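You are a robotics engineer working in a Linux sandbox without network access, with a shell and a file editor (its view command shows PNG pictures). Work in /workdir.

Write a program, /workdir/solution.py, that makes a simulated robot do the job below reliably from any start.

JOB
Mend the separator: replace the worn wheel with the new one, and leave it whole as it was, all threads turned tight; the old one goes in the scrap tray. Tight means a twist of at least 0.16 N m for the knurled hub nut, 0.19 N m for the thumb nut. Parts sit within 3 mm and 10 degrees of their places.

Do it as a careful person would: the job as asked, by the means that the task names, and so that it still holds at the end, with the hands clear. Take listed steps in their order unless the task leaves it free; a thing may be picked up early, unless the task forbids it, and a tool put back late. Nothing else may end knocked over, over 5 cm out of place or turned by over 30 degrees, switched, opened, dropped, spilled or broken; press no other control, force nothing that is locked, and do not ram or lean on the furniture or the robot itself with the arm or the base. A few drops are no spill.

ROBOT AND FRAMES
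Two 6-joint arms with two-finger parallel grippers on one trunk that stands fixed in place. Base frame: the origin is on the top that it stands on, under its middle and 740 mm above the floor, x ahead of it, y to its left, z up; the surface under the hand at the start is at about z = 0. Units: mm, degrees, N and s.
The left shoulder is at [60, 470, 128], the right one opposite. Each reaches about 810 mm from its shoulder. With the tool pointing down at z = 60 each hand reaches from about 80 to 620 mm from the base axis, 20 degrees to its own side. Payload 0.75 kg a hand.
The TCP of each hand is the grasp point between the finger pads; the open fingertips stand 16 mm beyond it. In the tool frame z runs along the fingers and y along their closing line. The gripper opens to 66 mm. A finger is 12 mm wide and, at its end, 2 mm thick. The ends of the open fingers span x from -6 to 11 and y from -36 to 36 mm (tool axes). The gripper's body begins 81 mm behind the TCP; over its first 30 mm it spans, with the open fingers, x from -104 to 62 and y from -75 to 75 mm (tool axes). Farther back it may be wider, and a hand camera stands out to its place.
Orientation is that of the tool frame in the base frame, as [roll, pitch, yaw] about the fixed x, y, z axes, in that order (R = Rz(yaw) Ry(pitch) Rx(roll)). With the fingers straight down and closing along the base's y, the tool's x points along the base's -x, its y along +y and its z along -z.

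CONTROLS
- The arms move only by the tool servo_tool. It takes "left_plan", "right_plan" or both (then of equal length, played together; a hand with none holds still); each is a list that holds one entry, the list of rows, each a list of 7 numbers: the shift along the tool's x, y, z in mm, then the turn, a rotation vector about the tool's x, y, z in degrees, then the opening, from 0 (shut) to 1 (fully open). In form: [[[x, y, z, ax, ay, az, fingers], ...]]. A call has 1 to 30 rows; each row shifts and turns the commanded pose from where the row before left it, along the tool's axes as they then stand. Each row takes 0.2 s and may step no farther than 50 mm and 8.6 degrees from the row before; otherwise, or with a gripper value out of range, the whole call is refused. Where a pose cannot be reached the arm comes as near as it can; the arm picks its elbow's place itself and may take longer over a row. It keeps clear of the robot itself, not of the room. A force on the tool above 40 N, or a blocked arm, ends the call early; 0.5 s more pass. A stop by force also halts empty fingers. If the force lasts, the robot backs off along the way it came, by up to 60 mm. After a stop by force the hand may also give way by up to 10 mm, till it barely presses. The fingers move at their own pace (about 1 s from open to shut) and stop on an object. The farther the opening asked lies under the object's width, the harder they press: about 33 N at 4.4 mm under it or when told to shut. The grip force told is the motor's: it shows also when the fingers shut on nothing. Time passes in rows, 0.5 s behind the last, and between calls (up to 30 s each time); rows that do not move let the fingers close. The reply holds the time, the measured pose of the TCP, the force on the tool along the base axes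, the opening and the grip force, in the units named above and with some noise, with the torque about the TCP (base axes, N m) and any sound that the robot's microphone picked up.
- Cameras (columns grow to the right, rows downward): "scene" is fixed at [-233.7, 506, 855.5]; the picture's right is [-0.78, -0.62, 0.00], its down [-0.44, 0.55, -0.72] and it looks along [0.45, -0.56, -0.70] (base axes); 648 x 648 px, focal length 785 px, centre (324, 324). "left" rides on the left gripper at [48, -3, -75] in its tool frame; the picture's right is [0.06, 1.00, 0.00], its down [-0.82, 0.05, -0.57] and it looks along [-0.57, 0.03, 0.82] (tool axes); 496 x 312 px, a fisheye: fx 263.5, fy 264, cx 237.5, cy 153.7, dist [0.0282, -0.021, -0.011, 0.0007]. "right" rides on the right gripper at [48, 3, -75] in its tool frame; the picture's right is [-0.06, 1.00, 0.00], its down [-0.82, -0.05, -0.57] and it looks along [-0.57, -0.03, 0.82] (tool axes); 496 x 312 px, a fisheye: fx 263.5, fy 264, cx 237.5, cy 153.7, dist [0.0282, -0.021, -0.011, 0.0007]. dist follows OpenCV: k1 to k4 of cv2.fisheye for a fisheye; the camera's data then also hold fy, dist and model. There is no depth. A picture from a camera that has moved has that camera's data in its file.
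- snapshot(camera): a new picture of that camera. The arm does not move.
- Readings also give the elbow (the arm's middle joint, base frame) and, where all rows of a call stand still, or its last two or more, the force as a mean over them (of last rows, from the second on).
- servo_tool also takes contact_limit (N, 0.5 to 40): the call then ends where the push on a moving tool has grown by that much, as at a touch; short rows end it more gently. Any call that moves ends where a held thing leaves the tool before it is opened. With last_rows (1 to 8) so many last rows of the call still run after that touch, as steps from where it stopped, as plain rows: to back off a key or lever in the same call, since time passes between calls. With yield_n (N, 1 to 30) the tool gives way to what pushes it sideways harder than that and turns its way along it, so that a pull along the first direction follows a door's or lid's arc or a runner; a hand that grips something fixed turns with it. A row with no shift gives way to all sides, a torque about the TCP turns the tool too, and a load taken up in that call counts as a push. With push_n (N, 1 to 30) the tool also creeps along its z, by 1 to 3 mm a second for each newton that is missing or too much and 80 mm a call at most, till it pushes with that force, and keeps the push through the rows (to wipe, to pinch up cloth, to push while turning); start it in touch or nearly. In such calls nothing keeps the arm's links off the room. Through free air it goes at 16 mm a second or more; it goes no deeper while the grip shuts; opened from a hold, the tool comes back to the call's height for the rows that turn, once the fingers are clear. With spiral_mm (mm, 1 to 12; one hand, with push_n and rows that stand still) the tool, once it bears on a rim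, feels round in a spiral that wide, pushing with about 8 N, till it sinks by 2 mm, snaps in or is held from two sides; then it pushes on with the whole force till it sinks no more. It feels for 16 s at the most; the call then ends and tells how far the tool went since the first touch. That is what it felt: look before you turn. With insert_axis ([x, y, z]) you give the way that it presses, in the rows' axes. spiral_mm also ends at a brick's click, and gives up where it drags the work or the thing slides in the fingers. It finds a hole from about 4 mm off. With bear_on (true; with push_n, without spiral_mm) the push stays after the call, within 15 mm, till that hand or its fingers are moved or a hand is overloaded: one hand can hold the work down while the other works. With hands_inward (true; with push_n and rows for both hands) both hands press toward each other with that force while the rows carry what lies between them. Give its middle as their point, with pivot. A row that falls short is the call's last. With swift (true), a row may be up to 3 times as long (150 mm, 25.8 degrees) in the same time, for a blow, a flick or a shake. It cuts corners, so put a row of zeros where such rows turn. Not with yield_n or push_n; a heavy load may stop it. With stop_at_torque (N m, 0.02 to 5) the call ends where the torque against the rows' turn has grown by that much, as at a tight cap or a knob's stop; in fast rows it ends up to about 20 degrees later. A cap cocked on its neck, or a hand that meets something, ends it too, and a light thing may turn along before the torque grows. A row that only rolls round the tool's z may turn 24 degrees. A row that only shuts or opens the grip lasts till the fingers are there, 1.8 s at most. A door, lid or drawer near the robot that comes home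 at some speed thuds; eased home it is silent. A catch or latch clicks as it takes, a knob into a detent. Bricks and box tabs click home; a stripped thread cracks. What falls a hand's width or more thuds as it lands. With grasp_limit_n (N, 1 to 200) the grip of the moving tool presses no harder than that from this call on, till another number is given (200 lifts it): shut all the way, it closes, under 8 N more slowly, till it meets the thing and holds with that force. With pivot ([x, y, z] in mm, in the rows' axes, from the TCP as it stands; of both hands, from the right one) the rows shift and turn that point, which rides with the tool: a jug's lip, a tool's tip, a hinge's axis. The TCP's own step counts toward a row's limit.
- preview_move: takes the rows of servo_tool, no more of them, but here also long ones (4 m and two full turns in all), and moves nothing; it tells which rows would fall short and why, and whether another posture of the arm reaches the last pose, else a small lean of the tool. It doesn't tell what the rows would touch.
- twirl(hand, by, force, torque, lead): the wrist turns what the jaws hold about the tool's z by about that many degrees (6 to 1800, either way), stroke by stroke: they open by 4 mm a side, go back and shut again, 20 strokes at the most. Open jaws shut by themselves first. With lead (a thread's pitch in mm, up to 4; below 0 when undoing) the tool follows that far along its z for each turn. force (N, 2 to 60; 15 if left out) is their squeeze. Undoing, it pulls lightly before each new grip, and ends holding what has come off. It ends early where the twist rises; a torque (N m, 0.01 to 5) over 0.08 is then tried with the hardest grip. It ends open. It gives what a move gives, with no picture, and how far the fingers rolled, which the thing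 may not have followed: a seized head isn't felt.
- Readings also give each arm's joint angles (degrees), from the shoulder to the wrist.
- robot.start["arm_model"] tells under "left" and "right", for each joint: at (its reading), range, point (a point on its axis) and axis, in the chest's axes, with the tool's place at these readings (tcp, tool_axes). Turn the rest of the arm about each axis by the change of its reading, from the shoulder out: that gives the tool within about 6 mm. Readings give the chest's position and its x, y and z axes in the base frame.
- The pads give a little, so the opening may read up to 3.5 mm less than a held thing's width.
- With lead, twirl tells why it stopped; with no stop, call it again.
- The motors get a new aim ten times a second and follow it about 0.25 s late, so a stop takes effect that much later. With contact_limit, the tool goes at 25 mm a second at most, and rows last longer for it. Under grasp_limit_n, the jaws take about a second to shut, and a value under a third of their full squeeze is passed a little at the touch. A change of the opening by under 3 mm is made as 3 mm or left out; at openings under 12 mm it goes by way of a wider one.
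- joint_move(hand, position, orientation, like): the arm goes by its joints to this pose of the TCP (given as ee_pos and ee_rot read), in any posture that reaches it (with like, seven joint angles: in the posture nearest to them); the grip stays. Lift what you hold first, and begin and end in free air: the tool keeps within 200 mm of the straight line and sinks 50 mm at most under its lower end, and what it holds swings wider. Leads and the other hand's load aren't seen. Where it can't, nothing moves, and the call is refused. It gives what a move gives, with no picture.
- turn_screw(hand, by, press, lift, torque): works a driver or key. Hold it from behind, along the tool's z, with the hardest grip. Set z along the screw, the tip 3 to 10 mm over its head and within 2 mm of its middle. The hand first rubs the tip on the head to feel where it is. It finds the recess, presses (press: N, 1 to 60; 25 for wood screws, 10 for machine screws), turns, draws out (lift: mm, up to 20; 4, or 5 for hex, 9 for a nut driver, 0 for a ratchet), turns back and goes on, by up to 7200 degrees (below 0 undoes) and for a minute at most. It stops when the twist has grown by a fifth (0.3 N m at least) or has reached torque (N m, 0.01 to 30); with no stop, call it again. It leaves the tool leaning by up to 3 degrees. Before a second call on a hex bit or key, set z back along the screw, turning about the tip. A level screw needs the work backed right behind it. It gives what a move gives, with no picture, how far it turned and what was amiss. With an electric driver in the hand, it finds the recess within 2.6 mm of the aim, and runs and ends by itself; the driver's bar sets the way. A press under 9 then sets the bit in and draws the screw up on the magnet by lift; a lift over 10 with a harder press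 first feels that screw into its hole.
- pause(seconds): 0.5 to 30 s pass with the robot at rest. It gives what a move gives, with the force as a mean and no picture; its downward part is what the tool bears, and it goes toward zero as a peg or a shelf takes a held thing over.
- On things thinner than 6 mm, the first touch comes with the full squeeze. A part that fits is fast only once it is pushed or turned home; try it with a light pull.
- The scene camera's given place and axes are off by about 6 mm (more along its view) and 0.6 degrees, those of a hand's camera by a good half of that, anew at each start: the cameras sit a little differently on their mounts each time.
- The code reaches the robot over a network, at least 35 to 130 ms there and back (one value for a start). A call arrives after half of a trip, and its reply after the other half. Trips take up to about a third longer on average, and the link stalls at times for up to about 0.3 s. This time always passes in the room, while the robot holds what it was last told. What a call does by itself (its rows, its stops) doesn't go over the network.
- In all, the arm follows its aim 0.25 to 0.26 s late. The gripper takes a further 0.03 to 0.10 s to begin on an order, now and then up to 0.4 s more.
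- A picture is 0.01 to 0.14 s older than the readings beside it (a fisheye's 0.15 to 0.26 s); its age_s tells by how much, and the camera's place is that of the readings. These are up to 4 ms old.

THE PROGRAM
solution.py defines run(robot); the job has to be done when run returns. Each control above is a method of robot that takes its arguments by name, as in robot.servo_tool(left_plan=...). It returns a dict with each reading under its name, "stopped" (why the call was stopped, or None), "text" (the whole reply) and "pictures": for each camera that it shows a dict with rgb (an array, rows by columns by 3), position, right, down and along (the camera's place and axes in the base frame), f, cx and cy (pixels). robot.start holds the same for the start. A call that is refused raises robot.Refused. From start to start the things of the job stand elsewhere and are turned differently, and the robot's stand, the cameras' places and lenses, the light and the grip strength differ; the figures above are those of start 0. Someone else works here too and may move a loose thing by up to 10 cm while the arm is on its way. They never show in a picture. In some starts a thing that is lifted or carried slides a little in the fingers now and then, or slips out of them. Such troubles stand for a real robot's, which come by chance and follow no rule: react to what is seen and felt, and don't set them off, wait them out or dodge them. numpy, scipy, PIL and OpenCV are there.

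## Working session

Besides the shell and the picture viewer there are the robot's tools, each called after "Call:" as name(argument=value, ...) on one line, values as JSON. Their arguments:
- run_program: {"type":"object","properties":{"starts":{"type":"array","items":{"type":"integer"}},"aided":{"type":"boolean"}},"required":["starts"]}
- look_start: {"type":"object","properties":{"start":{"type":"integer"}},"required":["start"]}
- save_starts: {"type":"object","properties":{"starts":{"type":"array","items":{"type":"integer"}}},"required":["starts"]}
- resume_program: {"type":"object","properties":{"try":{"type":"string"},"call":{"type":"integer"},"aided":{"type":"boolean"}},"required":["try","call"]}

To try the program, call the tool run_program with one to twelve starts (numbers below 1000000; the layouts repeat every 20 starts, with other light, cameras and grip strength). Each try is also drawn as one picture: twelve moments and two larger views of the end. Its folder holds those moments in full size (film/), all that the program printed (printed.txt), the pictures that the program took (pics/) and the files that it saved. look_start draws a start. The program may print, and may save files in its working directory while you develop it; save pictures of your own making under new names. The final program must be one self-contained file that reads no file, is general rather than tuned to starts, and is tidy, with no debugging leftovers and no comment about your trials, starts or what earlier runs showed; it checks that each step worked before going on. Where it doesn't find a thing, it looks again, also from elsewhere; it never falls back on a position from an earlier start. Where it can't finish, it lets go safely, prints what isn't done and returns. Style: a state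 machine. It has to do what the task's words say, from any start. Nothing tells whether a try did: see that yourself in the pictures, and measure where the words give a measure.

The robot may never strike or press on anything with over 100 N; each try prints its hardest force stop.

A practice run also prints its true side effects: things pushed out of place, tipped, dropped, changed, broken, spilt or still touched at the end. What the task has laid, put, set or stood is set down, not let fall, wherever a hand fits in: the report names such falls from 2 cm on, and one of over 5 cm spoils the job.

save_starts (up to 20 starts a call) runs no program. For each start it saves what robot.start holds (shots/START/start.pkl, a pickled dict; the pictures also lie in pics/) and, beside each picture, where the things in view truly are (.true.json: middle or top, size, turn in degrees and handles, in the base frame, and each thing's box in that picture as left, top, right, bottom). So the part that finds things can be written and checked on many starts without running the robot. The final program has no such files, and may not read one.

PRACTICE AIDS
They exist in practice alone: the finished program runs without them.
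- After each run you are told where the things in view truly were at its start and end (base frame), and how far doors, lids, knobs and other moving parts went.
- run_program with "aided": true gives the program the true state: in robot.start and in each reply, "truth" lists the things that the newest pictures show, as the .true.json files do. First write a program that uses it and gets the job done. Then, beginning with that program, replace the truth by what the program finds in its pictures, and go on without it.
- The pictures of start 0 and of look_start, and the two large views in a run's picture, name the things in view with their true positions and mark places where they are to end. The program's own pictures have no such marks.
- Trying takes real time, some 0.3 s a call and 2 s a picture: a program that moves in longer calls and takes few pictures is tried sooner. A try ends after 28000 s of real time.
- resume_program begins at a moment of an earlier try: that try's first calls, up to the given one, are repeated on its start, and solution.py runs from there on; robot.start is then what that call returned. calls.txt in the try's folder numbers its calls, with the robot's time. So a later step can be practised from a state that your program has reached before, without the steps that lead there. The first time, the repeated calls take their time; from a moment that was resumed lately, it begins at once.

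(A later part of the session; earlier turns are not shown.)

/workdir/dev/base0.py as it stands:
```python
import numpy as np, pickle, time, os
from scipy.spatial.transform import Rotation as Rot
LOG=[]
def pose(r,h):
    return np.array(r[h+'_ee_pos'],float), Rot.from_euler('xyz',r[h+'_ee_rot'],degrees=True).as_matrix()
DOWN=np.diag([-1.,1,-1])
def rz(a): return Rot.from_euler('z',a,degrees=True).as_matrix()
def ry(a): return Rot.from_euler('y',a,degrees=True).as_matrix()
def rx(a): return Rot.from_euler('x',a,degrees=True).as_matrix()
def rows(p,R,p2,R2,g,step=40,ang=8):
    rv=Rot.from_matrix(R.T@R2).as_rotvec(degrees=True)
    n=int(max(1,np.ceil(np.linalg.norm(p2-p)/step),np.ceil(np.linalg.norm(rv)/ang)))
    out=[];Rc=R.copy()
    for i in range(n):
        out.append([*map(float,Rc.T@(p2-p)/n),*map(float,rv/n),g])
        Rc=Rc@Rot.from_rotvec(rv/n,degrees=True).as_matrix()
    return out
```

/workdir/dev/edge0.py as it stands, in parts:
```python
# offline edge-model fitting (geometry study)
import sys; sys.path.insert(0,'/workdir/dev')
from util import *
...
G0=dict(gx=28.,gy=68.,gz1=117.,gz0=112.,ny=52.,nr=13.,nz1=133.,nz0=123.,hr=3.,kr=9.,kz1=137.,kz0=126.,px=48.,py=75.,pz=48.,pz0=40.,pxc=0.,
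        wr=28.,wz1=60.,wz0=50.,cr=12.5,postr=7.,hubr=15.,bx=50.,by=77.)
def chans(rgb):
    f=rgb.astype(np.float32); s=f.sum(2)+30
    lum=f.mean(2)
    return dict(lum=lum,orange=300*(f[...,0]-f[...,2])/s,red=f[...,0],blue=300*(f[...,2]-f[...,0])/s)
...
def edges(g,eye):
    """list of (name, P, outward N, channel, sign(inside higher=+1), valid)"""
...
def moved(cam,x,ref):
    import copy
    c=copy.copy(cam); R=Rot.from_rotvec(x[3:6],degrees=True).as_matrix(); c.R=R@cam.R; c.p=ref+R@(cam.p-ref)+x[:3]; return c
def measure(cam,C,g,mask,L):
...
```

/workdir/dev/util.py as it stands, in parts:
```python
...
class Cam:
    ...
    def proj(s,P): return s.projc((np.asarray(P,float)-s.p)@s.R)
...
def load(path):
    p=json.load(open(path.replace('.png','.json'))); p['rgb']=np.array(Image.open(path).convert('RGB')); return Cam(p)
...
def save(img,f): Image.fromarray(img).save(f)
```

View /tmp/a.png

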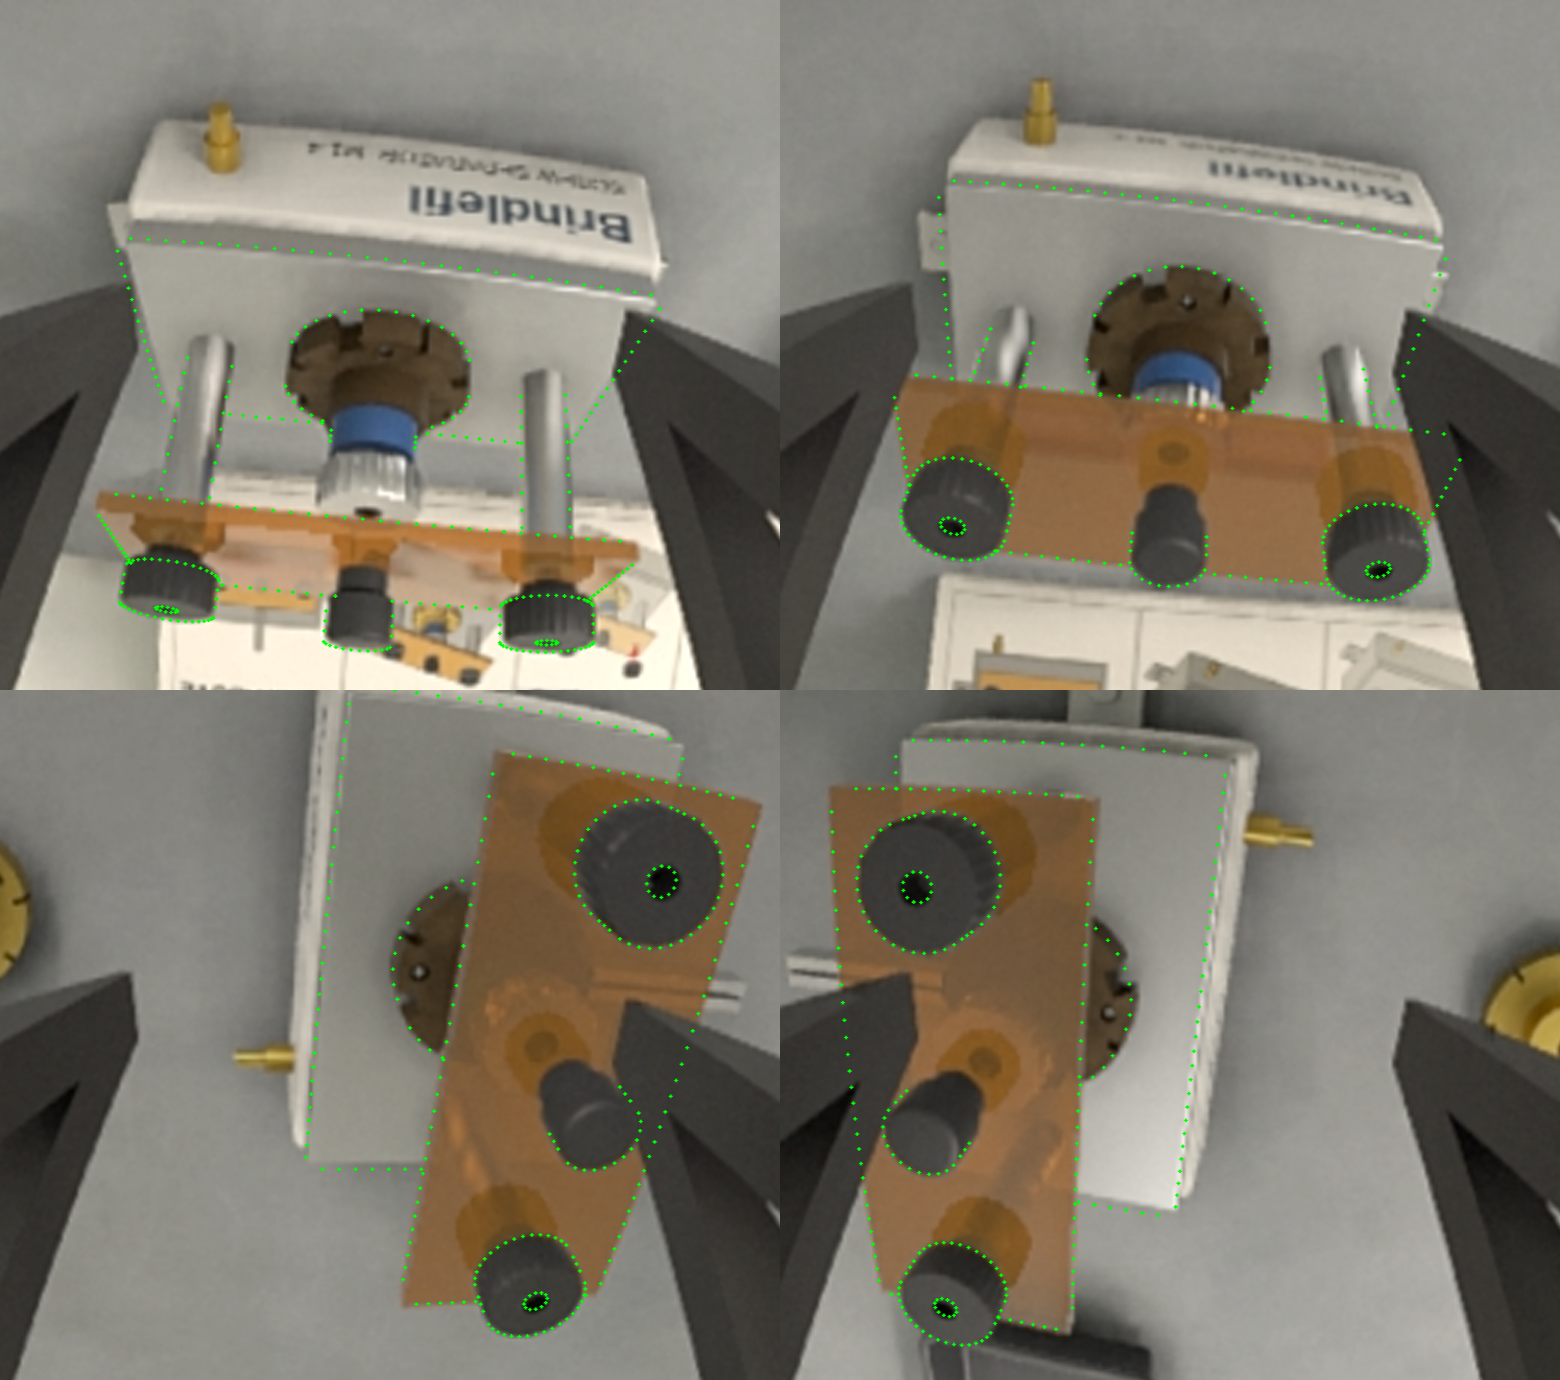

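```bash
cd /workdir; cat > dev/bundle0.py <<'EOF'
import sys; sys.path.insert(0,'/workdir/dev')
from edge0 import *
import copy
np.set_printoptions(precision=2,suppress=True,linewidth=200)
D=pickle.load(open('/tmp/D.pkl','rb'))
g=dict(G0); g.update(px=46,py=73)
free=[k for k in g if k not in ('ny','nz1','wz0','pz0','bx','by','hubr')]
cams={s:[v[1] for v in D[s][1]] for s in D}; CH={s:[chans(c.rgb) for c in cams[s]] for s in D}
S=list(D); ng=len(free)
for it,L in enumerate((5,4,3,3,2,2,2,2)):
    n=ng+4*len(S); H=np.zeros((n,n)); b=np.zeros(n); keep=[]; res={}
    for si,s in enumerate(S):
        for vi,cam in enumerate(cams[s]):
            idx,q,nn,st,E=measure(cam,CH[s][vi],g,D[s][0],L); P=E['P'][idx]
            r=((cam.proj(P)-q)*nn).sum(1); w=np.minimum(st/10,1)/np.sqrt(1+(r/(L/5))**2)
            for k,v in zip(E['name'][idx],r): res.setdefault(k,[]).append(v)
            J=np.zeros((len(r),n)); f=lambda c,P: ((c.proj(P)-q)*nn).sum(1)-r
            for j,k in enumerate(free):
                g2=dict(g); g2[k]+=.01; J[:,j]=f(cam,edges(g2,cam.p)['P'][idx])/.01
            for j in range(4):
                c=copy.deepcopy(cam)
                if j==0: c.f=c.f*1.0001
                elif j==3: c.k=c.k+(1e-4,0,0,0)
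                else: c.c[j-1]+=.01
                J[:,ng+4*si+j]=f(c,P)/.01
            K=np.stack([f(moved(cam,np.eye(6)[j]*.01,cam.p),P)/.01 for j in range(6)],1)
            J*=w[:,None];K*=w[:,None];r=r*w
            A=np.linalg.inv(K.T@K+1e-3*np.eye(6)); B=K.T@J
            H+=J.T@J-B.T@A@B; b+=J.T@r-B.T@A@K.T@r; keep.append((s,vi,A,B,K.T@r))
    x=-np.linalg.solve(H+0.05*np.eye(n),b)
    for j,k in enumerate(free): g[k]+=x[j]
    for s,vi,A,B,kr in keep:
        c=moved(cams[s][vi],-A@(kr+B@x),cams[s][vi].p); y=x[ng+4*S.index(s):][:4]
        c.f=c.f*(1+y[0]/100); c.c=c.c+y[1:3]; c.k=c.k+(y[3]/100,0,0,0); cams[s][vi]=c
print({k:round(float(v),2) for k,v in g.items()})
for s in S: print(s,cams[s][0].f,cams[s][0].c,cams[s][0].k*100)
for k,v in res.items(): print(k,len(v),round(np.median(v),2),round(1.48*np.median(np.abs(v-np.median(v))),2),end=' | ')
pickle.dump((g,{s:[(v[0],c,v[2]) for v,c in zip(D[s][1],cams[s])] for s in S}),open('/tmp/B.pkl','wb'))
EOF
time python3 dev/bundle0.py
```

```text
{'gx': 27.65, 'gy': 67.81, 'gz1': 117.23, 'gz0': 112.45, 'ny': 52.0, 'nr': 12.3, 'nz1': 133.0, 'nz0': 121.66, 'hr': 3.1, 'kr': 8.67, 'kz1': 136.11, 'kz0': 126.0, 'px': 47.29, 'py': 72.05, 'pz': 49.57, 'pz0': 40.0, 'pxc': 0.08, 'wr': 27.71, 'wz1': 60.32, 'wz0': 50.0, 'cr': 11.89, 'postr': 6.88, 'hubr': 15.0, 'bx': 50.0, 'by': 77.0}
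0 [262.59 263.09] [236.33 153.91] [ 2.   -2.1  -1.1   0.07]
3 [264.76 265.27] [238.09 152.41] [ 2.5  -2.1  -1.1   0.07]
5 [262.13 262.63] [236.44 155.61] [ 2.04 -2.1  -1.1   0.07]
gtopx+1 1870 -0.01 0.23 | gtopy+1 470 -0.05 0.28 | gtopy-1 579 -0.05 0.24 | gbotx-1 1785 0.04 0.32 | nut 2547 0.1 0.24 | nutb 2367 0.04 0.29 | nuts 848 -0.67 0.24 | bore 1660 -0.0 0.36 | knob 1040 0.02 0.25 | knobs 471 -0.05 0.2 | wheelb 921 0.01 0.45 | platey+1 492 0.02 0.26 | platey-1 618 0.02 0.25 | platenx-1 1891 -0.01 0.32 | post 608 -0.04 0.74 | wheel 291 -0.04 0.32 | gtopx-1 581 0.0 0.18 | platex+1 443 0.0 0.33 | platex-1 352 -0.1 0.36 | gbotx+1 186 0.3 0.54 | collar 40 0.01 0.65 | gboty-1 116 0.15 0.24 | plateny-1 79 -0.05 0.26 | gboty+1 255 0.06 0.25 | plateny+1 162 -0.14 0.44 | platenx+1 142 0.04 0.37 | 
real	1m18.950s
user	1m16.048s
sys	0m0.707s
```

```bash
cd /workdir; cat > dev/kin0.py <<'EOF'
import sys; sys.path.insert(0,'/workdir/dev')
from edge0 import *
np.set_printoptions(precision=2,suppress=True,linewidth=200)
J6=[0,1,3,4,5,6]
def joints(m,q):
    R=np.eye(3);t=np.zeros(3);A=[];P=[]
    for j in J6:
        a=np.array(m['axis'][j]);a/=np.linalg.norm(a);p=np.array(m['point'][j])+(0,0,128)
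        A.append(R@a);P.append(R@p+t)
        Q=Rot.from_rotvec(a*(q[j]-m['at'][j]),degrees=True).as_matrix()
        t=R@(p-Q@p)+t;R=R@Q
    return np.array(A),np.array(P),R@(np.array(m['tcp'])+(0,0,128))+t
if __name__=='__main__':
  g,B=pickle.load(open('/tmp/B.pkl','rb'))
  for s,X in [(0,280),(3,330),(5,230)]:
    st=pickle.load(open(f'runs/003_start{s}/log.pkl','rb'))[0][1]; m=st['arm_model']['left']
    V=B[s]; Q=np.array([v[2]['left_joint angles'] for v in V]); dq=np.diff(np.vstack([st['left_joint angles'],Q]),axis=0)[:,J6]
    sgn=np.zeros_like(dq); cur=np.zeros(6)
    for i in range(len(dq)): cur=np.clip(cur+dq[i]/0.5,-1,1); sgn[i]=cur
    K=[joints(m,q) for q in Q]
    print('fk err',np.abs(np.array([k[2] for k in K])-[v[2]['left_ee_pos'] for v in V]).max(0))
    def resid(x,mode):
        out=[]
        for i,(c0,c1,r) in enumerate(V):
            A,P,tcp=K[i]; p=c0.p+(X,60,0); R=c0.R
            p=p+R@x[6:9]; R=R@Rot.from_rotvec(x[9:12],degrees=True).as_matrix()
            d=x[:6].copy()
            hand=P[4]+0.5*(tcp-P[4])
            tau=np.array([A[j]@(np.cross(hand-P[j],(0,0,-1))+(0.6*np.cross(P[3]-P[j],(0,0,-1)) if j<3 else 0)) for j in range(6)])/500
            if 'g' in mode: d+=x[12:18]*tau
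            if 'b' in mode: d+=x[18:24]*sgn[i]
            for j in range(5,-1,-1):
                W=Rot.from_rotvec(A[j]*d[j],degrees=True).as_matrix(); p=P[j]+W@(p-P[j]); R=W@R
            if 'o' in mode: p=p+x[24:27]
            tip=np.array([0,0,100.])
            out.append(np.r_[p+R@tip-(c1.p+(X,60,0)+c1.R@tip),Rot.from_matrix(R@c1.R.T).as_rotvec(degrees=True)])
        return np.array(out)
    for mode in ['','g','gb','gbo']:
        x=least_squares(lambda x:np.r_[(resid(x,mode)/(.3,.3,.3,.2,.2,.2)).ravel(),x/np.r_[[2]*6,[3]*3,[.5]*3,[3]*6,[1]*6,[3]*3]],np.zeros(27),loss='soft_l1').x
        print(s,mode,'rms',resid(x,mode).std(0),'\n   dq',x[:6],'he',x[6:12],'\n   g',x[12:18],'b',x[18:24],'o',x[24:])
        if s==0 and mode=='g': print(np.c_[resid(x,mode),sgn])
EOF
time python3 dev/kin0.py
```

```text
fk err [0.52 0.48 0.65]
0  rms [0.96 0.53 1.11 0.32 0.42 0.15] 
   dq [ 0.39  0.93 -1.15 -1.68  1.72 -0.27] he [ 3.13  0.82 -0.85  0.07  0.27  0.08] 
   g [0. 0. 0. 0. 0. 0.] b [0. 0. 0. 0. 0. 0.] o [0. 0. 0.]
0 g rms [0.93 0.5  0.76 0.35 0.45 0.11] 
   dq [ 0.4   1.81  2.54 -1.65  1.56 -0.25] he [ 3.25  1.21 -1.44  0.02  0.27  0.08] 
   g [ 0.   -0.66 -4.25 -3.71  3.9  -0.01] b [0. 0. 0. 0. 0. 0.] o [0. 0. 0.]
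[[ 0.74  0.47 -0.14 -0.22  0.31 -0.06  1.    1.   -1.   -0.4  -1.    1.  ]
 [-0.14 -0.1  -0.06 -0.06  0.05 -0.01  1.   -1.    1.   -0.6  -1.    1.  ]
 [ 0.34  0.6  -0.37 -0.03  0.11  0.01  0.8  -0.6  -1.   -0.6   1.    1.  ]
 [-0.27 -0.52  0.46 -0.03  0.09  0.06  1.   -1.    1.   -0.6  -1.    1.  ]
 [ 0.56 -0.01 -0.1  -0.1   0.46 -0.15 -1.   -1.    1.   -0.4  -1.   -1.  ]
 [-0.39  0.38  0.33  0.   -0.15  0.21  1.    1.   -1.   -0.4   1.    1.  ]
 [ 0.2   1.02 -0.76 -0.46  0.5  -0.16 -1.    1.   -1.    1.    1.   -1.  ]
 [ 1.05 -1.41  0.83 -1.58  0.19 -0.16 -1.    1.   -1.    1.    1.    1.  ]
 [-0.23 -0.42  0.42  0.12 -0.25  0.17  1.   -1.    1.   -1.   -1.    1.  ]
 [-0.78 -0.57 -0.18 -0.07 -0.49  0.2   1.    1.    1.   -1.    0.8   1.  ]
 [-1.29  0.49 -2.3   0.11 -1.02  0.08 -1.    1.   -1.    1.    1.   -1.  ]
 [-0.49 -0.75  0.79  0.11  0.11  0.02 -1.   -1.    1.    1.   -1.   -1.  ]
 [-0.78 -0.   -0.   -0.05 -0.25 -0.1   1.    1.   -1.   -1.    1.    1.  ]
 [-0.07  0.26  0.   -0.06  0.   -0.02 -0.2   1.   -1.   -1.    1.    1.  ]
 [-0.3   0.24  0.07  0.22 -0.29  0.05 -1.    1.   -1.   -0.6   1.    1.  ]
 [ 0.05  0.02  0.12 -0.06  0.   -0.07  1.   -1.    1.   -1.   -1.   -1.  ]
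 [-0.38 -0.07  0.05 -0.06 -0.25 -0.04  0.2  -1.    1.   -0.8  -1.   -1.  ]
 [ 0.06  0.05 -0.21 -0.22 -0.05  0.02 -0.6  -1.    1.   -0.8  -1.   -1.  ]
 [ 1.12  0.03  0.11  0.02  0.64 -0.02 -1.   -1.    1.   -0.8  -1.   -1.  ]
 [ 0.26 -0.18 -0.56 -0.04 -0.21 -0.05 -1.   -1.    0.6  -0.4  -0.6  -1.  ]
 [-0.2   0.38 -0.85 -0.45 -0.68 -0.02 -1.    1.   -1.   -0.2   1.   -1.  ]
 [ 0.43  0.55 -1.03 -0.56  0.17  0.12 -1.    1.   -1.   -0.4   1.   -1.  ]
 [-0.4   0.6  -0.83 -0.22 -0.03  0.02 -1.    1.   -1.   -0.4   1.   -1.  ]
 [ 0.06  0.22  0.05  0.   -0.23  0.03 -1.   -1.    1.    1.   -1.    1.  ]
 [ 0.06 -0.2   0.16  0.35  0.04  0.23  1.   -1.    1.   -1.   -1.    1.  ]
 [-0.19 -0.03  0.14 -0.01 -0.04 -0.01  1.    1.   -1.    1.    1.    1.  ]
 [ 4.16 -0.88  2.29  0.55  1.58 -0.06 -1.   -1.    1.    1.    1.   -1.  ]
 [ 0.63  0.2   0.9  -0.12  0.08  0.16  1.    1.   -1.   -0.6   1.    1.  ]
 [-0.55  0.15 -0.37 -0.15 -0.43 -0.13 -1.   -1.    1.    1.   -1.   -1.  ]]
0 gb rms [0.89 0.42 0.75 0.35 0.46 0.11] 
   dq [ 0.41  1.7   2.15 -1.69  1.66 -0.24] he [ 3.24  1.07 -1.19  0.02  0.24  0.06] 
   g [ 0.   -0.56 -3.9  -3.81  3.52 -0.01] b [-0.02  0.04  0.09 -0.04  0.04 -0.03] o [0. 0. 0.]
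0 gbo rms [0.85 0.47 0.73 0.3  0.43 0.12] 
   dq [ 0.42  0.73  2.8  -1.74  1.77 -0.21] he [ 3.46  0.71 -0.68  0.04  0.17  0.05] 
   g [-0.   -0.19 -4.12 -0.6   3.81 -0.01] b [ 0.    0.01  0.04 -0.03  0.02 -0.02] o [ 0.89 -2.47 -0.76]
fk err [0.48 0.59 0.5 ]
3  rms [0.82 0.57 0.77 0.16 0.29 0.12] 
   dq [-0.12 -0.77  0.56  2.26 -1.17  2.44] he [ 1.76  1.56 -3.38  0.23 -0.23 -0.19] 
   g [0. 0. 0. 0. 0. 0.] b [0. 0. 0. 0. 0. 0.] o [0. 0. 0.]
3 g rms [0.73 0.44 0.56 0.22 0.3  0.16] 
   dq [-0.09 -1.41  0.36  2.04 -1.01  2.38] he [ 1.46  0.84 -2.32  0.26 -0.19 -0.23] 
   g [0.   0.41 0.11 6.22 1.04 0.  ] b [0. 0. 0. 0. 0. 0.] o [0. 0. 0.]
3 gb rms [0.64 0.38 0.5  0.23 0.31 0.14] 
   dq [-0.09 -1.35  0.98  2.04 -1.14  2.38] he [ 1.49  1.05 -2.49  0.25 -0.17 -0.22] 
   g [ 0.    0.34 -0.48  6.56  1.92  0.  ] b [ 0.03 -0.06 -0.1   0.01 -0.04 -0.01] o [0. 0. 0.]
3 gbo rms [0.54 0.4  0.52 0.13 0.28 0.11] 
   dq [-0.44 -0.47  0.85  2.2  -1.33  2.02] he [ 1.43  2.18 -3.86  0.27 -0.08 -0.2 ] 
   g [ 0.   -0.03 -0.73  1.66  0.7   0.  ] b [ 0.01 -0.03 -0.07  0.01 -0.02 -0.02] o [-3.23  0.84 -0.47]
fk err [0.37 0.5  0.61]
5  rms [1.48 0.74 0.95 0.2  0.69 0.16] 
   dq [-0.66 -1.29  0.95  3.14 -1.8   1.32] he [ 2.48 -4.   10.89 -0.63 -0.33 -0.45] 
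   g [0. 0. 0. 0. 0. 0.] b [0. 0. 0. 0. 0. 0.] o [0. 0. 0.]
5 g rms [1.34 0.67 0.74 0.23 0.69 0.18] 
   dq [-0.62 -1.9   1.2   3.05 -1.72  1.38] he [ 2.38 -4.53 11.57 -0.59 -0.33 -0.43] 
   g [-0.    0.42 -0.36  5.26  0.41 -0.01] b [0. 0. 0. 0. 0. 0.] o [0. 0. 0.]
5 gb rms [1.39 0.6  0.71 0.24 0.68 0.17] 
   dq [-0.62 -1.85  1.22  3.04 -1.77  1.37] he [ 2.42 -4.51 11.38 -0.58 -0.33 -0.41] 
   g [ 0.    0.38 -0.35  4.43  0.69 -0.  ] b [-0.01 -0.02 -0.04 -0.05  0.01 -0.06] o [0. 0. 0.]
5 gbo rms [1.26 0.37 0.68 0.21 0.66 0.19] 
   dq [-0.98 -0.69 -0.47  3.06 -1.63  1.08] he [ 2.45 -2.64  9.1  -0.55 -0.31 -0.37] 
   g [-0.   -0.05  0.67  0.75 -1.85 -0.  ] b [-0.03 -0.   -0.03 -0.02 -0.02 -0.07] o [-3.85  2.   -2.73]
real	3m11.733s
user	3m10.092s
sys	0m0.258s
```

```bash
cd /workdir
cat dev/base0.py > solution.py; cat >> solution.py <<'EOF'
J6=[0,1,3,4,5,6]
def fk(m,q):
    R=np.eye(3);t=np.zeros(3);A=[];P=[]
    for i,j in enumerate(J6):
        a=np.array(m['axis'][j]);a/=np.linalg.norm(a);p=np.array(m['point'][j])+(0,0,128)
        A.append(R@a);P.append(R@p+t)
        Q=Rot.from_rotvec(a*(q[i]-m['at'][j]),degrees=True).as_matrix()
        t=R@(p-Q@p)+t;R=R@Q
    tcp=R@(np.array(m['tcp'])+(0,0,128))+t; A=np.array(A)
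    return np.vstack([np.radians(np.cross(A,tcp-np.array(P))).T,A.T])
def run(robot):
    r=robot.start; m=r['arm_model']['left']
    X=[t for t in r['truth'] if t['name']=='wheel guard'][0]['centre'][0]
    p,R=pose(r,'left')
    p0=np.array([X,60,175.])
    r=robot.servo_tool(left_plan=[rows(p,R,p0,DOWN,1.0)]); p,R=p0,DOWN
    J=fk(m,np.array(r['left_joint angles'])[J6])
    def report(tag,dq,r):
        pm,Rm=pose(r,'left'); e=np.r_[pm-p0,Rot.from_matrix(Rm@DOWN.T).as_rotvec(degrees=True)]
        LOG.append((tag,dq,np.linalg.solve(J,e),e,r['t'],r['left_wrist_force']))
    def go(seq,tag):
        nonlocal p,R
        rr=[]
        for dq in seq:
            d=J@dq; p2=p0+d[:3]; R2=Rot.from_rotvec(d[3:],degrees=True).as_matrix()@DOWN
            rr+=rows(p,R,p2,R2,1.0); p,R=p2,R2
        report(tag,dq,robot.servo_tool(left_plan=[rr]))
    s=np.array([1,1,-1,1.5,1.5,1.5])
    report('init',0*s,r)
    for t in (1,2,5): report('pause',0*s,robot.pause(seconds=t))
    for a in list(np.arange(1,9)*.125)+list(1-np.arange(1,17)*.125)+list(-1+np.arange(1,9)*.125): go([a*s],'ramp')
    for t in (1,2,5): report('pause',0*s,robot.pause(seconds=t))
    for k in range(3):
        for sg in (1,-1):
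            go([sg*1.5*s],'out'); go([0*s],'back')
    for sg in (1,-1,1,-1):
        go([sg*1.5*s],'out'); go([a*s*(-1)**i for i,a in enumerate(np.repeat(np.linspace(1.2,0,12),1))],'dither1')
    for sg in (1,-1,1,-1):
        go([sg*1.5*s],'out'); go([a*s*(-1)**(i//2) for i,a in enumerate(np.repeat(np.linspace(.9,0,10),2))],'dither2')
    pickle.dump((J,LOG),open('log.pkl','wb'))
EOF
```

```text
(no output)
```

Call:
run_program(starts=[0,3], aided=true)

```text
start 0: the program ran to its end; ended at 92 s after 67 calls; force stops 0; side effects: none; picture: runs/004_start0/film.png
truly, at the start (base frame, mm): new wheel middle [160.0, -38.0, 11.0], turned -178.0 degrees; spacer collar middle [280.0, 60.0, 78.0], turned -90.0 degrees; wheel guard middle [280.0, 60.0, 125.0], turned -90.0 degrees; thumb nut middle [280.0, 112.0, 125.0], turned -90.0 degrees; thumb nut middle [280.0, 8.0, 125.0], turned -90.0 degrees; worn wheel middle [280.0, 60.0, 61.0], turned -90.0 degrees; scrap tray top [290.0, 320.0, 3.0], turned -90.0 degrees; scrap tray middle [290.0, 320.0, 15.0], turned -90.0 degrees; leaflet middle [493.0, 24.0, 133.0], turned -87.0 degrees
truly, at the end (base frame, mm): new wheel middle [160.0, -38.0, 11.0], turned -178.0 degrees; spacer collar middle [280.0, 60.0, 78.0], turned -90.0 degrees; wheel guard middle [280.0, 60.0, 125.0], turned -90.0 degrees; thumb nut middle [280.0, 112.0, 125.0], turned -90.0 degrees; thumb nut middle [280.0, 8.0, 125.0], turned -90.0 degrees; worn wheel middle [280.0, 60.0, 61.0], turned -90.0 degrees; scrap tray top [290.0, 320.0, 3.0], turned -90.0 degrees; leaflet middle [493.0, 24.0, 133.0], turned -87.0 degrees; scrap tray middle [290.0, 320.0, 15.0], turned -90.0 degrees

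start 3: the program ran to its end; ended at 91 s after 67 calls; force stops 0; side effects: none; picture: runs/004_start3/film.png
truly, at the start (base frame, mm): new wheel middle [163.0, 59.0, 11.0], turned 120.0 degrees; spacer collar middle [330.0, 60.0, 78.0], turned -90.0 degrees; wheel guard middle [330.0, 60.0, 125.0], turned -90.0 degrees; knurled hub nut middle [330.0, 60.0, 91.0], turned -90.0 degrees; thumb nut middle [330.0, 112.0, 125.0], turned -90.0 degrees; thumb nut middle [330.0, 8.0, 125.0], turned -90.0 degrees; worn wheel middle [330.0, 60.0, 61.0], turned -90.0 degrees; scrap tray top [340.0, 320.0, 3.0], turned -90.0 degrees; scrap tray middle [340.0, 320.0, 15.0], turned -90.0 degrees; leaflet middle [620.0, 167.0, 133.0], turned -88.0 degrees
truly, at the end (base frame, mm): new wheel middle [163.0, 59.0, 11.0], turned 120.0 degrees; spacer collar middle [330.0, 60.0, 78.0], turned -90.0 degrees; wheel guard middle [330.0, 60.0, 125.0], turned -90.0 degrees; knurled hub nut middle [330.0, 60.0, 91.0], turned -90.0 degrees; thumb nut middle [330.0, 112.0, 125.0], turned -90.0 degrees; thumb nut middle [330.0, 8.0, 125.0], turned -90.0 degrees; worn wheel middle [330.0, 60.0, 61.0], turned -90.0 degrees; scrap tray top [340.0, 320.0, 3.0], turned -90.0 degrees; scrap tray middle [340.0, 320.0, 15.0], turned -90.0 degrees; leaflet middle [620.0, 167.0, 133.0], turned -88.0 degrees
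```

```bash
cd /workdir; python3 -c "
import pickle,numpy as np
np.set_printoptions(precision=2,suppress=True,linewidth=200,floatmode='fixed',sign=' ')
J,L=pickle.load(open('runs/004_start0/log.pkl','rb'))
print(J)
for tag,dq,q,e,t,F in L:
    if tag!='out': print(tag,round(dq[0],2),q,e[:3])
J,L=pickle.load(open('runs/004_start3/log.pkl','rb'))
for tag,dq,q,e,t,F in L:
    if tag not in ('out','ramp'): print(tag,round(dq[0],2),q,e[:3])
"
```

```text
[[-7.10  0.38 -1.76 -3.07 -1.66 -0.00]
 [-3.85 -0.70  3.25 -1.66  3.07  0.00]
 [-0.00 -8.07 -5.20 -0.01  0.04  0.00]
 [ 0.00  0.88  0.88 -0.48  0.88  0.00]
 [ 0.00  0.48  0.48  0.88  0.48 -0.01]
 [-1.00  0.00  0.00  0.04  0.00  1.00]]
init 0.0 [-0.18 -0.07  0.36 -0.11  0.33 -0.37] [ 0.40  3.10 -1.30]
pause 0.0 [-0.12  0.03  0.21 -0.19  0.11 -0.31] [ 0.90  1.80 -1.30]
pause 0.0 [-0.11  0.11  0.06 -0.19  0.18 -0.30] [ 1.00  1.40 -1.20]
pause 0.0 [-0.05  0.04  0.11 -0.23  0.07 -0.24] [ 0.80  1.10 -0.90]
ramp 0.12 [-0.05  0.09  0.05 -0.05  0.17  0.15] [ 0.20  0.90 -1.00]
ramp 0.25 [-0.05  0.14 -0.04  0.04  0.26  0.35] [-0.10  0.70 -0.90]
ramp 0.38 [ 0.22  0.12 -0.04  0.13  0.32  0.62] [-2.40 -0.30 -0.80]
ramp 0.5 [ 0.19  0.47 -0.21  0.51  0.92  0.66] [-3.90  0.20 -2.70]
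ramp 0.62 [ 0.33  0.59 -0.41  0.51  1.00  0.80] [-4.60 -0.80 -2.60]
ramp 0.75 [ 0.41  0.74 -0.49  0.69  1.25  0.96] [-5.90 -1.00 -3.40]
ramp 0.88 [ 0.61  0.89 -0.56  0.91  1.40  1.25] [-8.10 -2.00 -4.20]
ramp 1.0 [ 0.83  1.02 -0.87  0.86  1.66  1.48] [-9.40 -3.10 -3.70]
ramp 0.88 [ 0.84  1.04 -0.90  0.86  1.67  1.49] [-9.40 -3.20 -3.70]
ramp 0.75 [ 0.83  1.00 -0.85  0.91  1.58  1.47] [-9.40 -3.30 -3.60]
ramp 0.62 [ 0.84  1.00 -0.86  0.61  1.08  1.30] [-7.70 -4.40 -3.60]
ramp 0.5 [ 0.83  1.02 -0.86  0.60  1.07  0.99] [-7.60 -4.40 -3.70]
ramp 0.38 [ 0.75  0.99 -0.80  0.60  1.04  0.82] [-7.10 -4.00 -3.80]
ramp 0.25 [ 0.65  1.04 -0.75  0.34  0.57  0.64] [-4.90 -4.50 -4.50]
ramp 0.12 [ 0.38  1.03 -0.69  0.33  0.52  0.36] [-3.00 -3.40 -4.70]
ramp 0.0 [ 0.35  1.01 -0.36  0.12 -0.02  0.35] [-1.80 -3.50 -6.30]
ramp -0.12 [ 0.23  0.96 -0.22 -0.15 -0.25  0.14] [ 0.00 -2.80 -6.60]
ramp -0.25 [ 0.11  0.98 -0.37 -0.37 -0.13  0.03] [ 1.60 -2.10 -6.00]
ramp -0.38 [-0.06  0.96 -0.28 -0.51 -0.16 -0.14] [ 3.10 -1.00 -6.30]
ramp -0.5 [-0.02  0.75  0.14 -0.86 -0.78 -0.18] [ 4.10 -1.00 -6.80]
ramp -0.62 [-0.25  0.67  0.18 -0.86 -0.75 -0.41] [ 5.60  0.20 -6.40]
ramp -0.75 [-0.43  0.38  0.52 -1.07 -1.25 -0.68] [ 7.60  1.00 -5.80]
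ramp -0.88 [-0.55  0.38  0.53 -1.30 -1.28 -0.89] [ 9.20  1.80 -5.90]
ramp -1.0 [-0.66  0.45  0.39 -1.53 -0.99 -1.09] [10.50  3.00 -5.70]
ramp -0.88 [-0.65  0.38  0.48 -1.62 -1.05 -1.07] [10.60  3.20 -5.60]
ramp -0.75 [-0.66  0.40  0.43 -1.53 -0.98 -1.09] [10.40  3.20 -5.50]
ramp -0.62 [-0.67  0.40  0.41 -1.44 -0.91 -1.10] [10.10  3.20 -5.40]
ramp -0.5 [-0.63  0.33  0.43 -1.41 -0.50 -1.07] [ 9.00  4.40 -4.90]
ramp -0.38 [-0.61  0.30  0.55 -0.73 -0.79 -1.07] [ 7.00  2.70 -5.30]
ramp -0.25 [-0.57  0.25  0.51 -0.60 -0.29 -0.45] [ 5.60  3.80 -4.70]
ramp -0.12 [-0.32  0.26  0.49 -0.60 -0.27 -0.19] [ 3.80  2.80 -4.60]
ramp 0.0 [-0.16  0.31  0.24 -0.47  0.11  0.06] [ 2.10  2.30 -3.70]
pause 0.0 [-0.17  0.28  0.23 -0.42  0.07  0.05] [ 2.10  2.10 -3.40]
pause 0.0 [-0.14  0.37  0.01 -0.42  0.19  0.08] [ 2.10  1.60 -3.00]
pause 0.0 [-0.07  0.35 -0.09 -0.46  0.17  0.15] [ 1.90  1.00 -2.40]
back 0.0 [ 0.13  1.39 -0.77 -0.12  0.45  0.43] [ 0.60 -2.40 -7.20]
back 0.0 [-0.28 -0.21  0.47 -0.23 -0.05 -0.17] [ 1.90  3.00 -0.80]
back 0.0 [ 0.17  1.33 -0.55  0.06  0.16  0.17] [-0.20 -3.00 -7.90]
back 0.0 [-0.19 -0.15  0.54 -0.37 -0.14 -0.37] [ 1.70  2.80 -1.60]
back 0.0 [ 0.40  1.58 -1.15 -0.21  0.82  0.50] [-0.90 -3.50 -6.70]
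back 0.0 [-0.24 -0.20  0.37 -0.32 -0.00 -0.43] [ 2.00  2.80 -0.30]
dither1 -0.0 [ 0.04  0.76 -0.03 -0.16  0.20  0.05] [ 0.20  0.10 -6.00]
dither1 -0.0 [ 0.03  0.41 -0.19 -0.28  0.09  0.14] [ 1.00 -0.30 -2.30]
dither1 -0.0 [ 0.11  0.79 -0.22 -0.16  0.37  0.11] [-0.20 -0.30 -5.20]
dither1 -0.0 [ 0.06  0.39 -0.33 -0.14  0.21  0.16] [ 0.40 -0.70 -1.40]
dither2 -0.0 [ 0.02  0.64 -0.17 -0.24  0.19  0.23] [ 0.80 -0.10 -4.30]
dither2 -0.0 [ 0.09  0.62 -0.33 -0.14 -0.03 -0.11] [ 0.70 -1.70 -3.30]
dither2 -0.0 [ 0.01  0.65 -0.13 -0.16  0.41  0.22] [ 0.20  0.60 -4.60]
dither2 -0.0 [ 0.02  0.45 -0.12 -0.11  0.29 -0.08] [ 0.10  0.30 -3.00]
init 0.0 [-0.11  0.06  0.20 -0.08  0.41 -0.12] [-0.10  2.40 -1.50]
pause 0.0 [-0.08  0.02  0.26 -0.14  0.11 -0.09] [ 0.30  1.70 -1.50]
pause 0.0 [-0.08  0.07  0.17 -0.14  0.14 -0.08] [ 0.40  1.50 -1.50]
pause 0.0 [-0.02  0.11  0.12 -0.22  0.11 -0.02] [ 0.40  1.10 -1.50]
pause 0.0 [-0.17  0.64  0.09 -0.44 -0.06 -0.18] [ 2.70  1.30 -5.90]
pause 0.0 [-0.16  0.66 -0.27 -0.47  0.50 -0.17] [ 2.30  1.90 -4.20]
pause 0.0 [-0.10  0.72 -0.48 -0.50  0.52 -0.11] [ 2.40  1.10 -3.60]
back 0.0 [ 0.21  1.79 -2.21  0.04  1.64  0.31] [ 0.10 -3.70 -3.70]
back 0.0 [ 0.11  0.72 -0.31 -0.70  0.45 -0.21] [ 1.30  0.80 -4.50]
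back 0.0 [ 0.25  1.68 -1.56 -0.21  1.29  0.33] [ 0.00 -2.50 -6.20]
back 0.0 [ 0.04  0.10 -0.31 -0.42  0.65 -0.27] [ 0.30  1.60  0.80]
back 0.0 [ 0.59  1.64 -1.82 -0.24  1.46  0.58] [-2.20 -4.30 -4.50]
back 0.0 [ 0.03 -0.11  0.60 -0.50 -0.10 -0.18] [ 0.30  2.30 -2.20]
dither1 -0.0 [ 0.20  0.91 -0.28 -0.50  0.48  0.09] [ 0.00  0.00 -6.30]
dither1 -0.0 [ 0.26  0.93 -0.53 -0.47  0.48  0.04] [ 0.00 -1.00 -5.20]
dither1 -0.0 [ 0.03  0.96 -0.79 -0.41  0.99  0.01] [ 1.00  0.70 -4.10]
dither1 -0.0 [ 0.12  0.70 -0.92 -0.38  1.17  0.21] [ 0.00  0.50 -1.10]
dither2 -0.0 [ 0.02  0.78 -0.53 -0.30  0.39  0.11] [ 1.30 -0.40 -3.90]
dither2 -0.0 [ 0.30  0.83 -0.03 -0.38  0.15  0.39] [-0.90 -0.90 -6.90]
dither2 -0.0 [ 0.27  0.44 -0.68 -0.28  1.02 -0.04] [-1.60  0.00 -0.20]
dither2 -0.0 [ 0.18  1.04 -0.59 -0.35  0.27  0.27] [ 0.80 -1.70 -5.80]
```

```bash
cd /workdir
python3 -c "
import sys; sys.path.insert(0,'dev')
from util import *
ims=[]
for s in (0,3):
    L=[e for e in pickle.load(open(f'runs/003_start{s}/log.pkl','rb')) if e[0]=='view']
    m=np.median([e[2]['rgb'] for e in L],axis=0)
    ims.append(cv2.resize((255*(m/255)**.6).astype(np.uint8)[70:],None,fx=3,fy=3,interpolation=cv2.INTER_CUBIC))
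save(np.vstack(ims),'/tmp/a.png')
"
```

```text
(no output)
```

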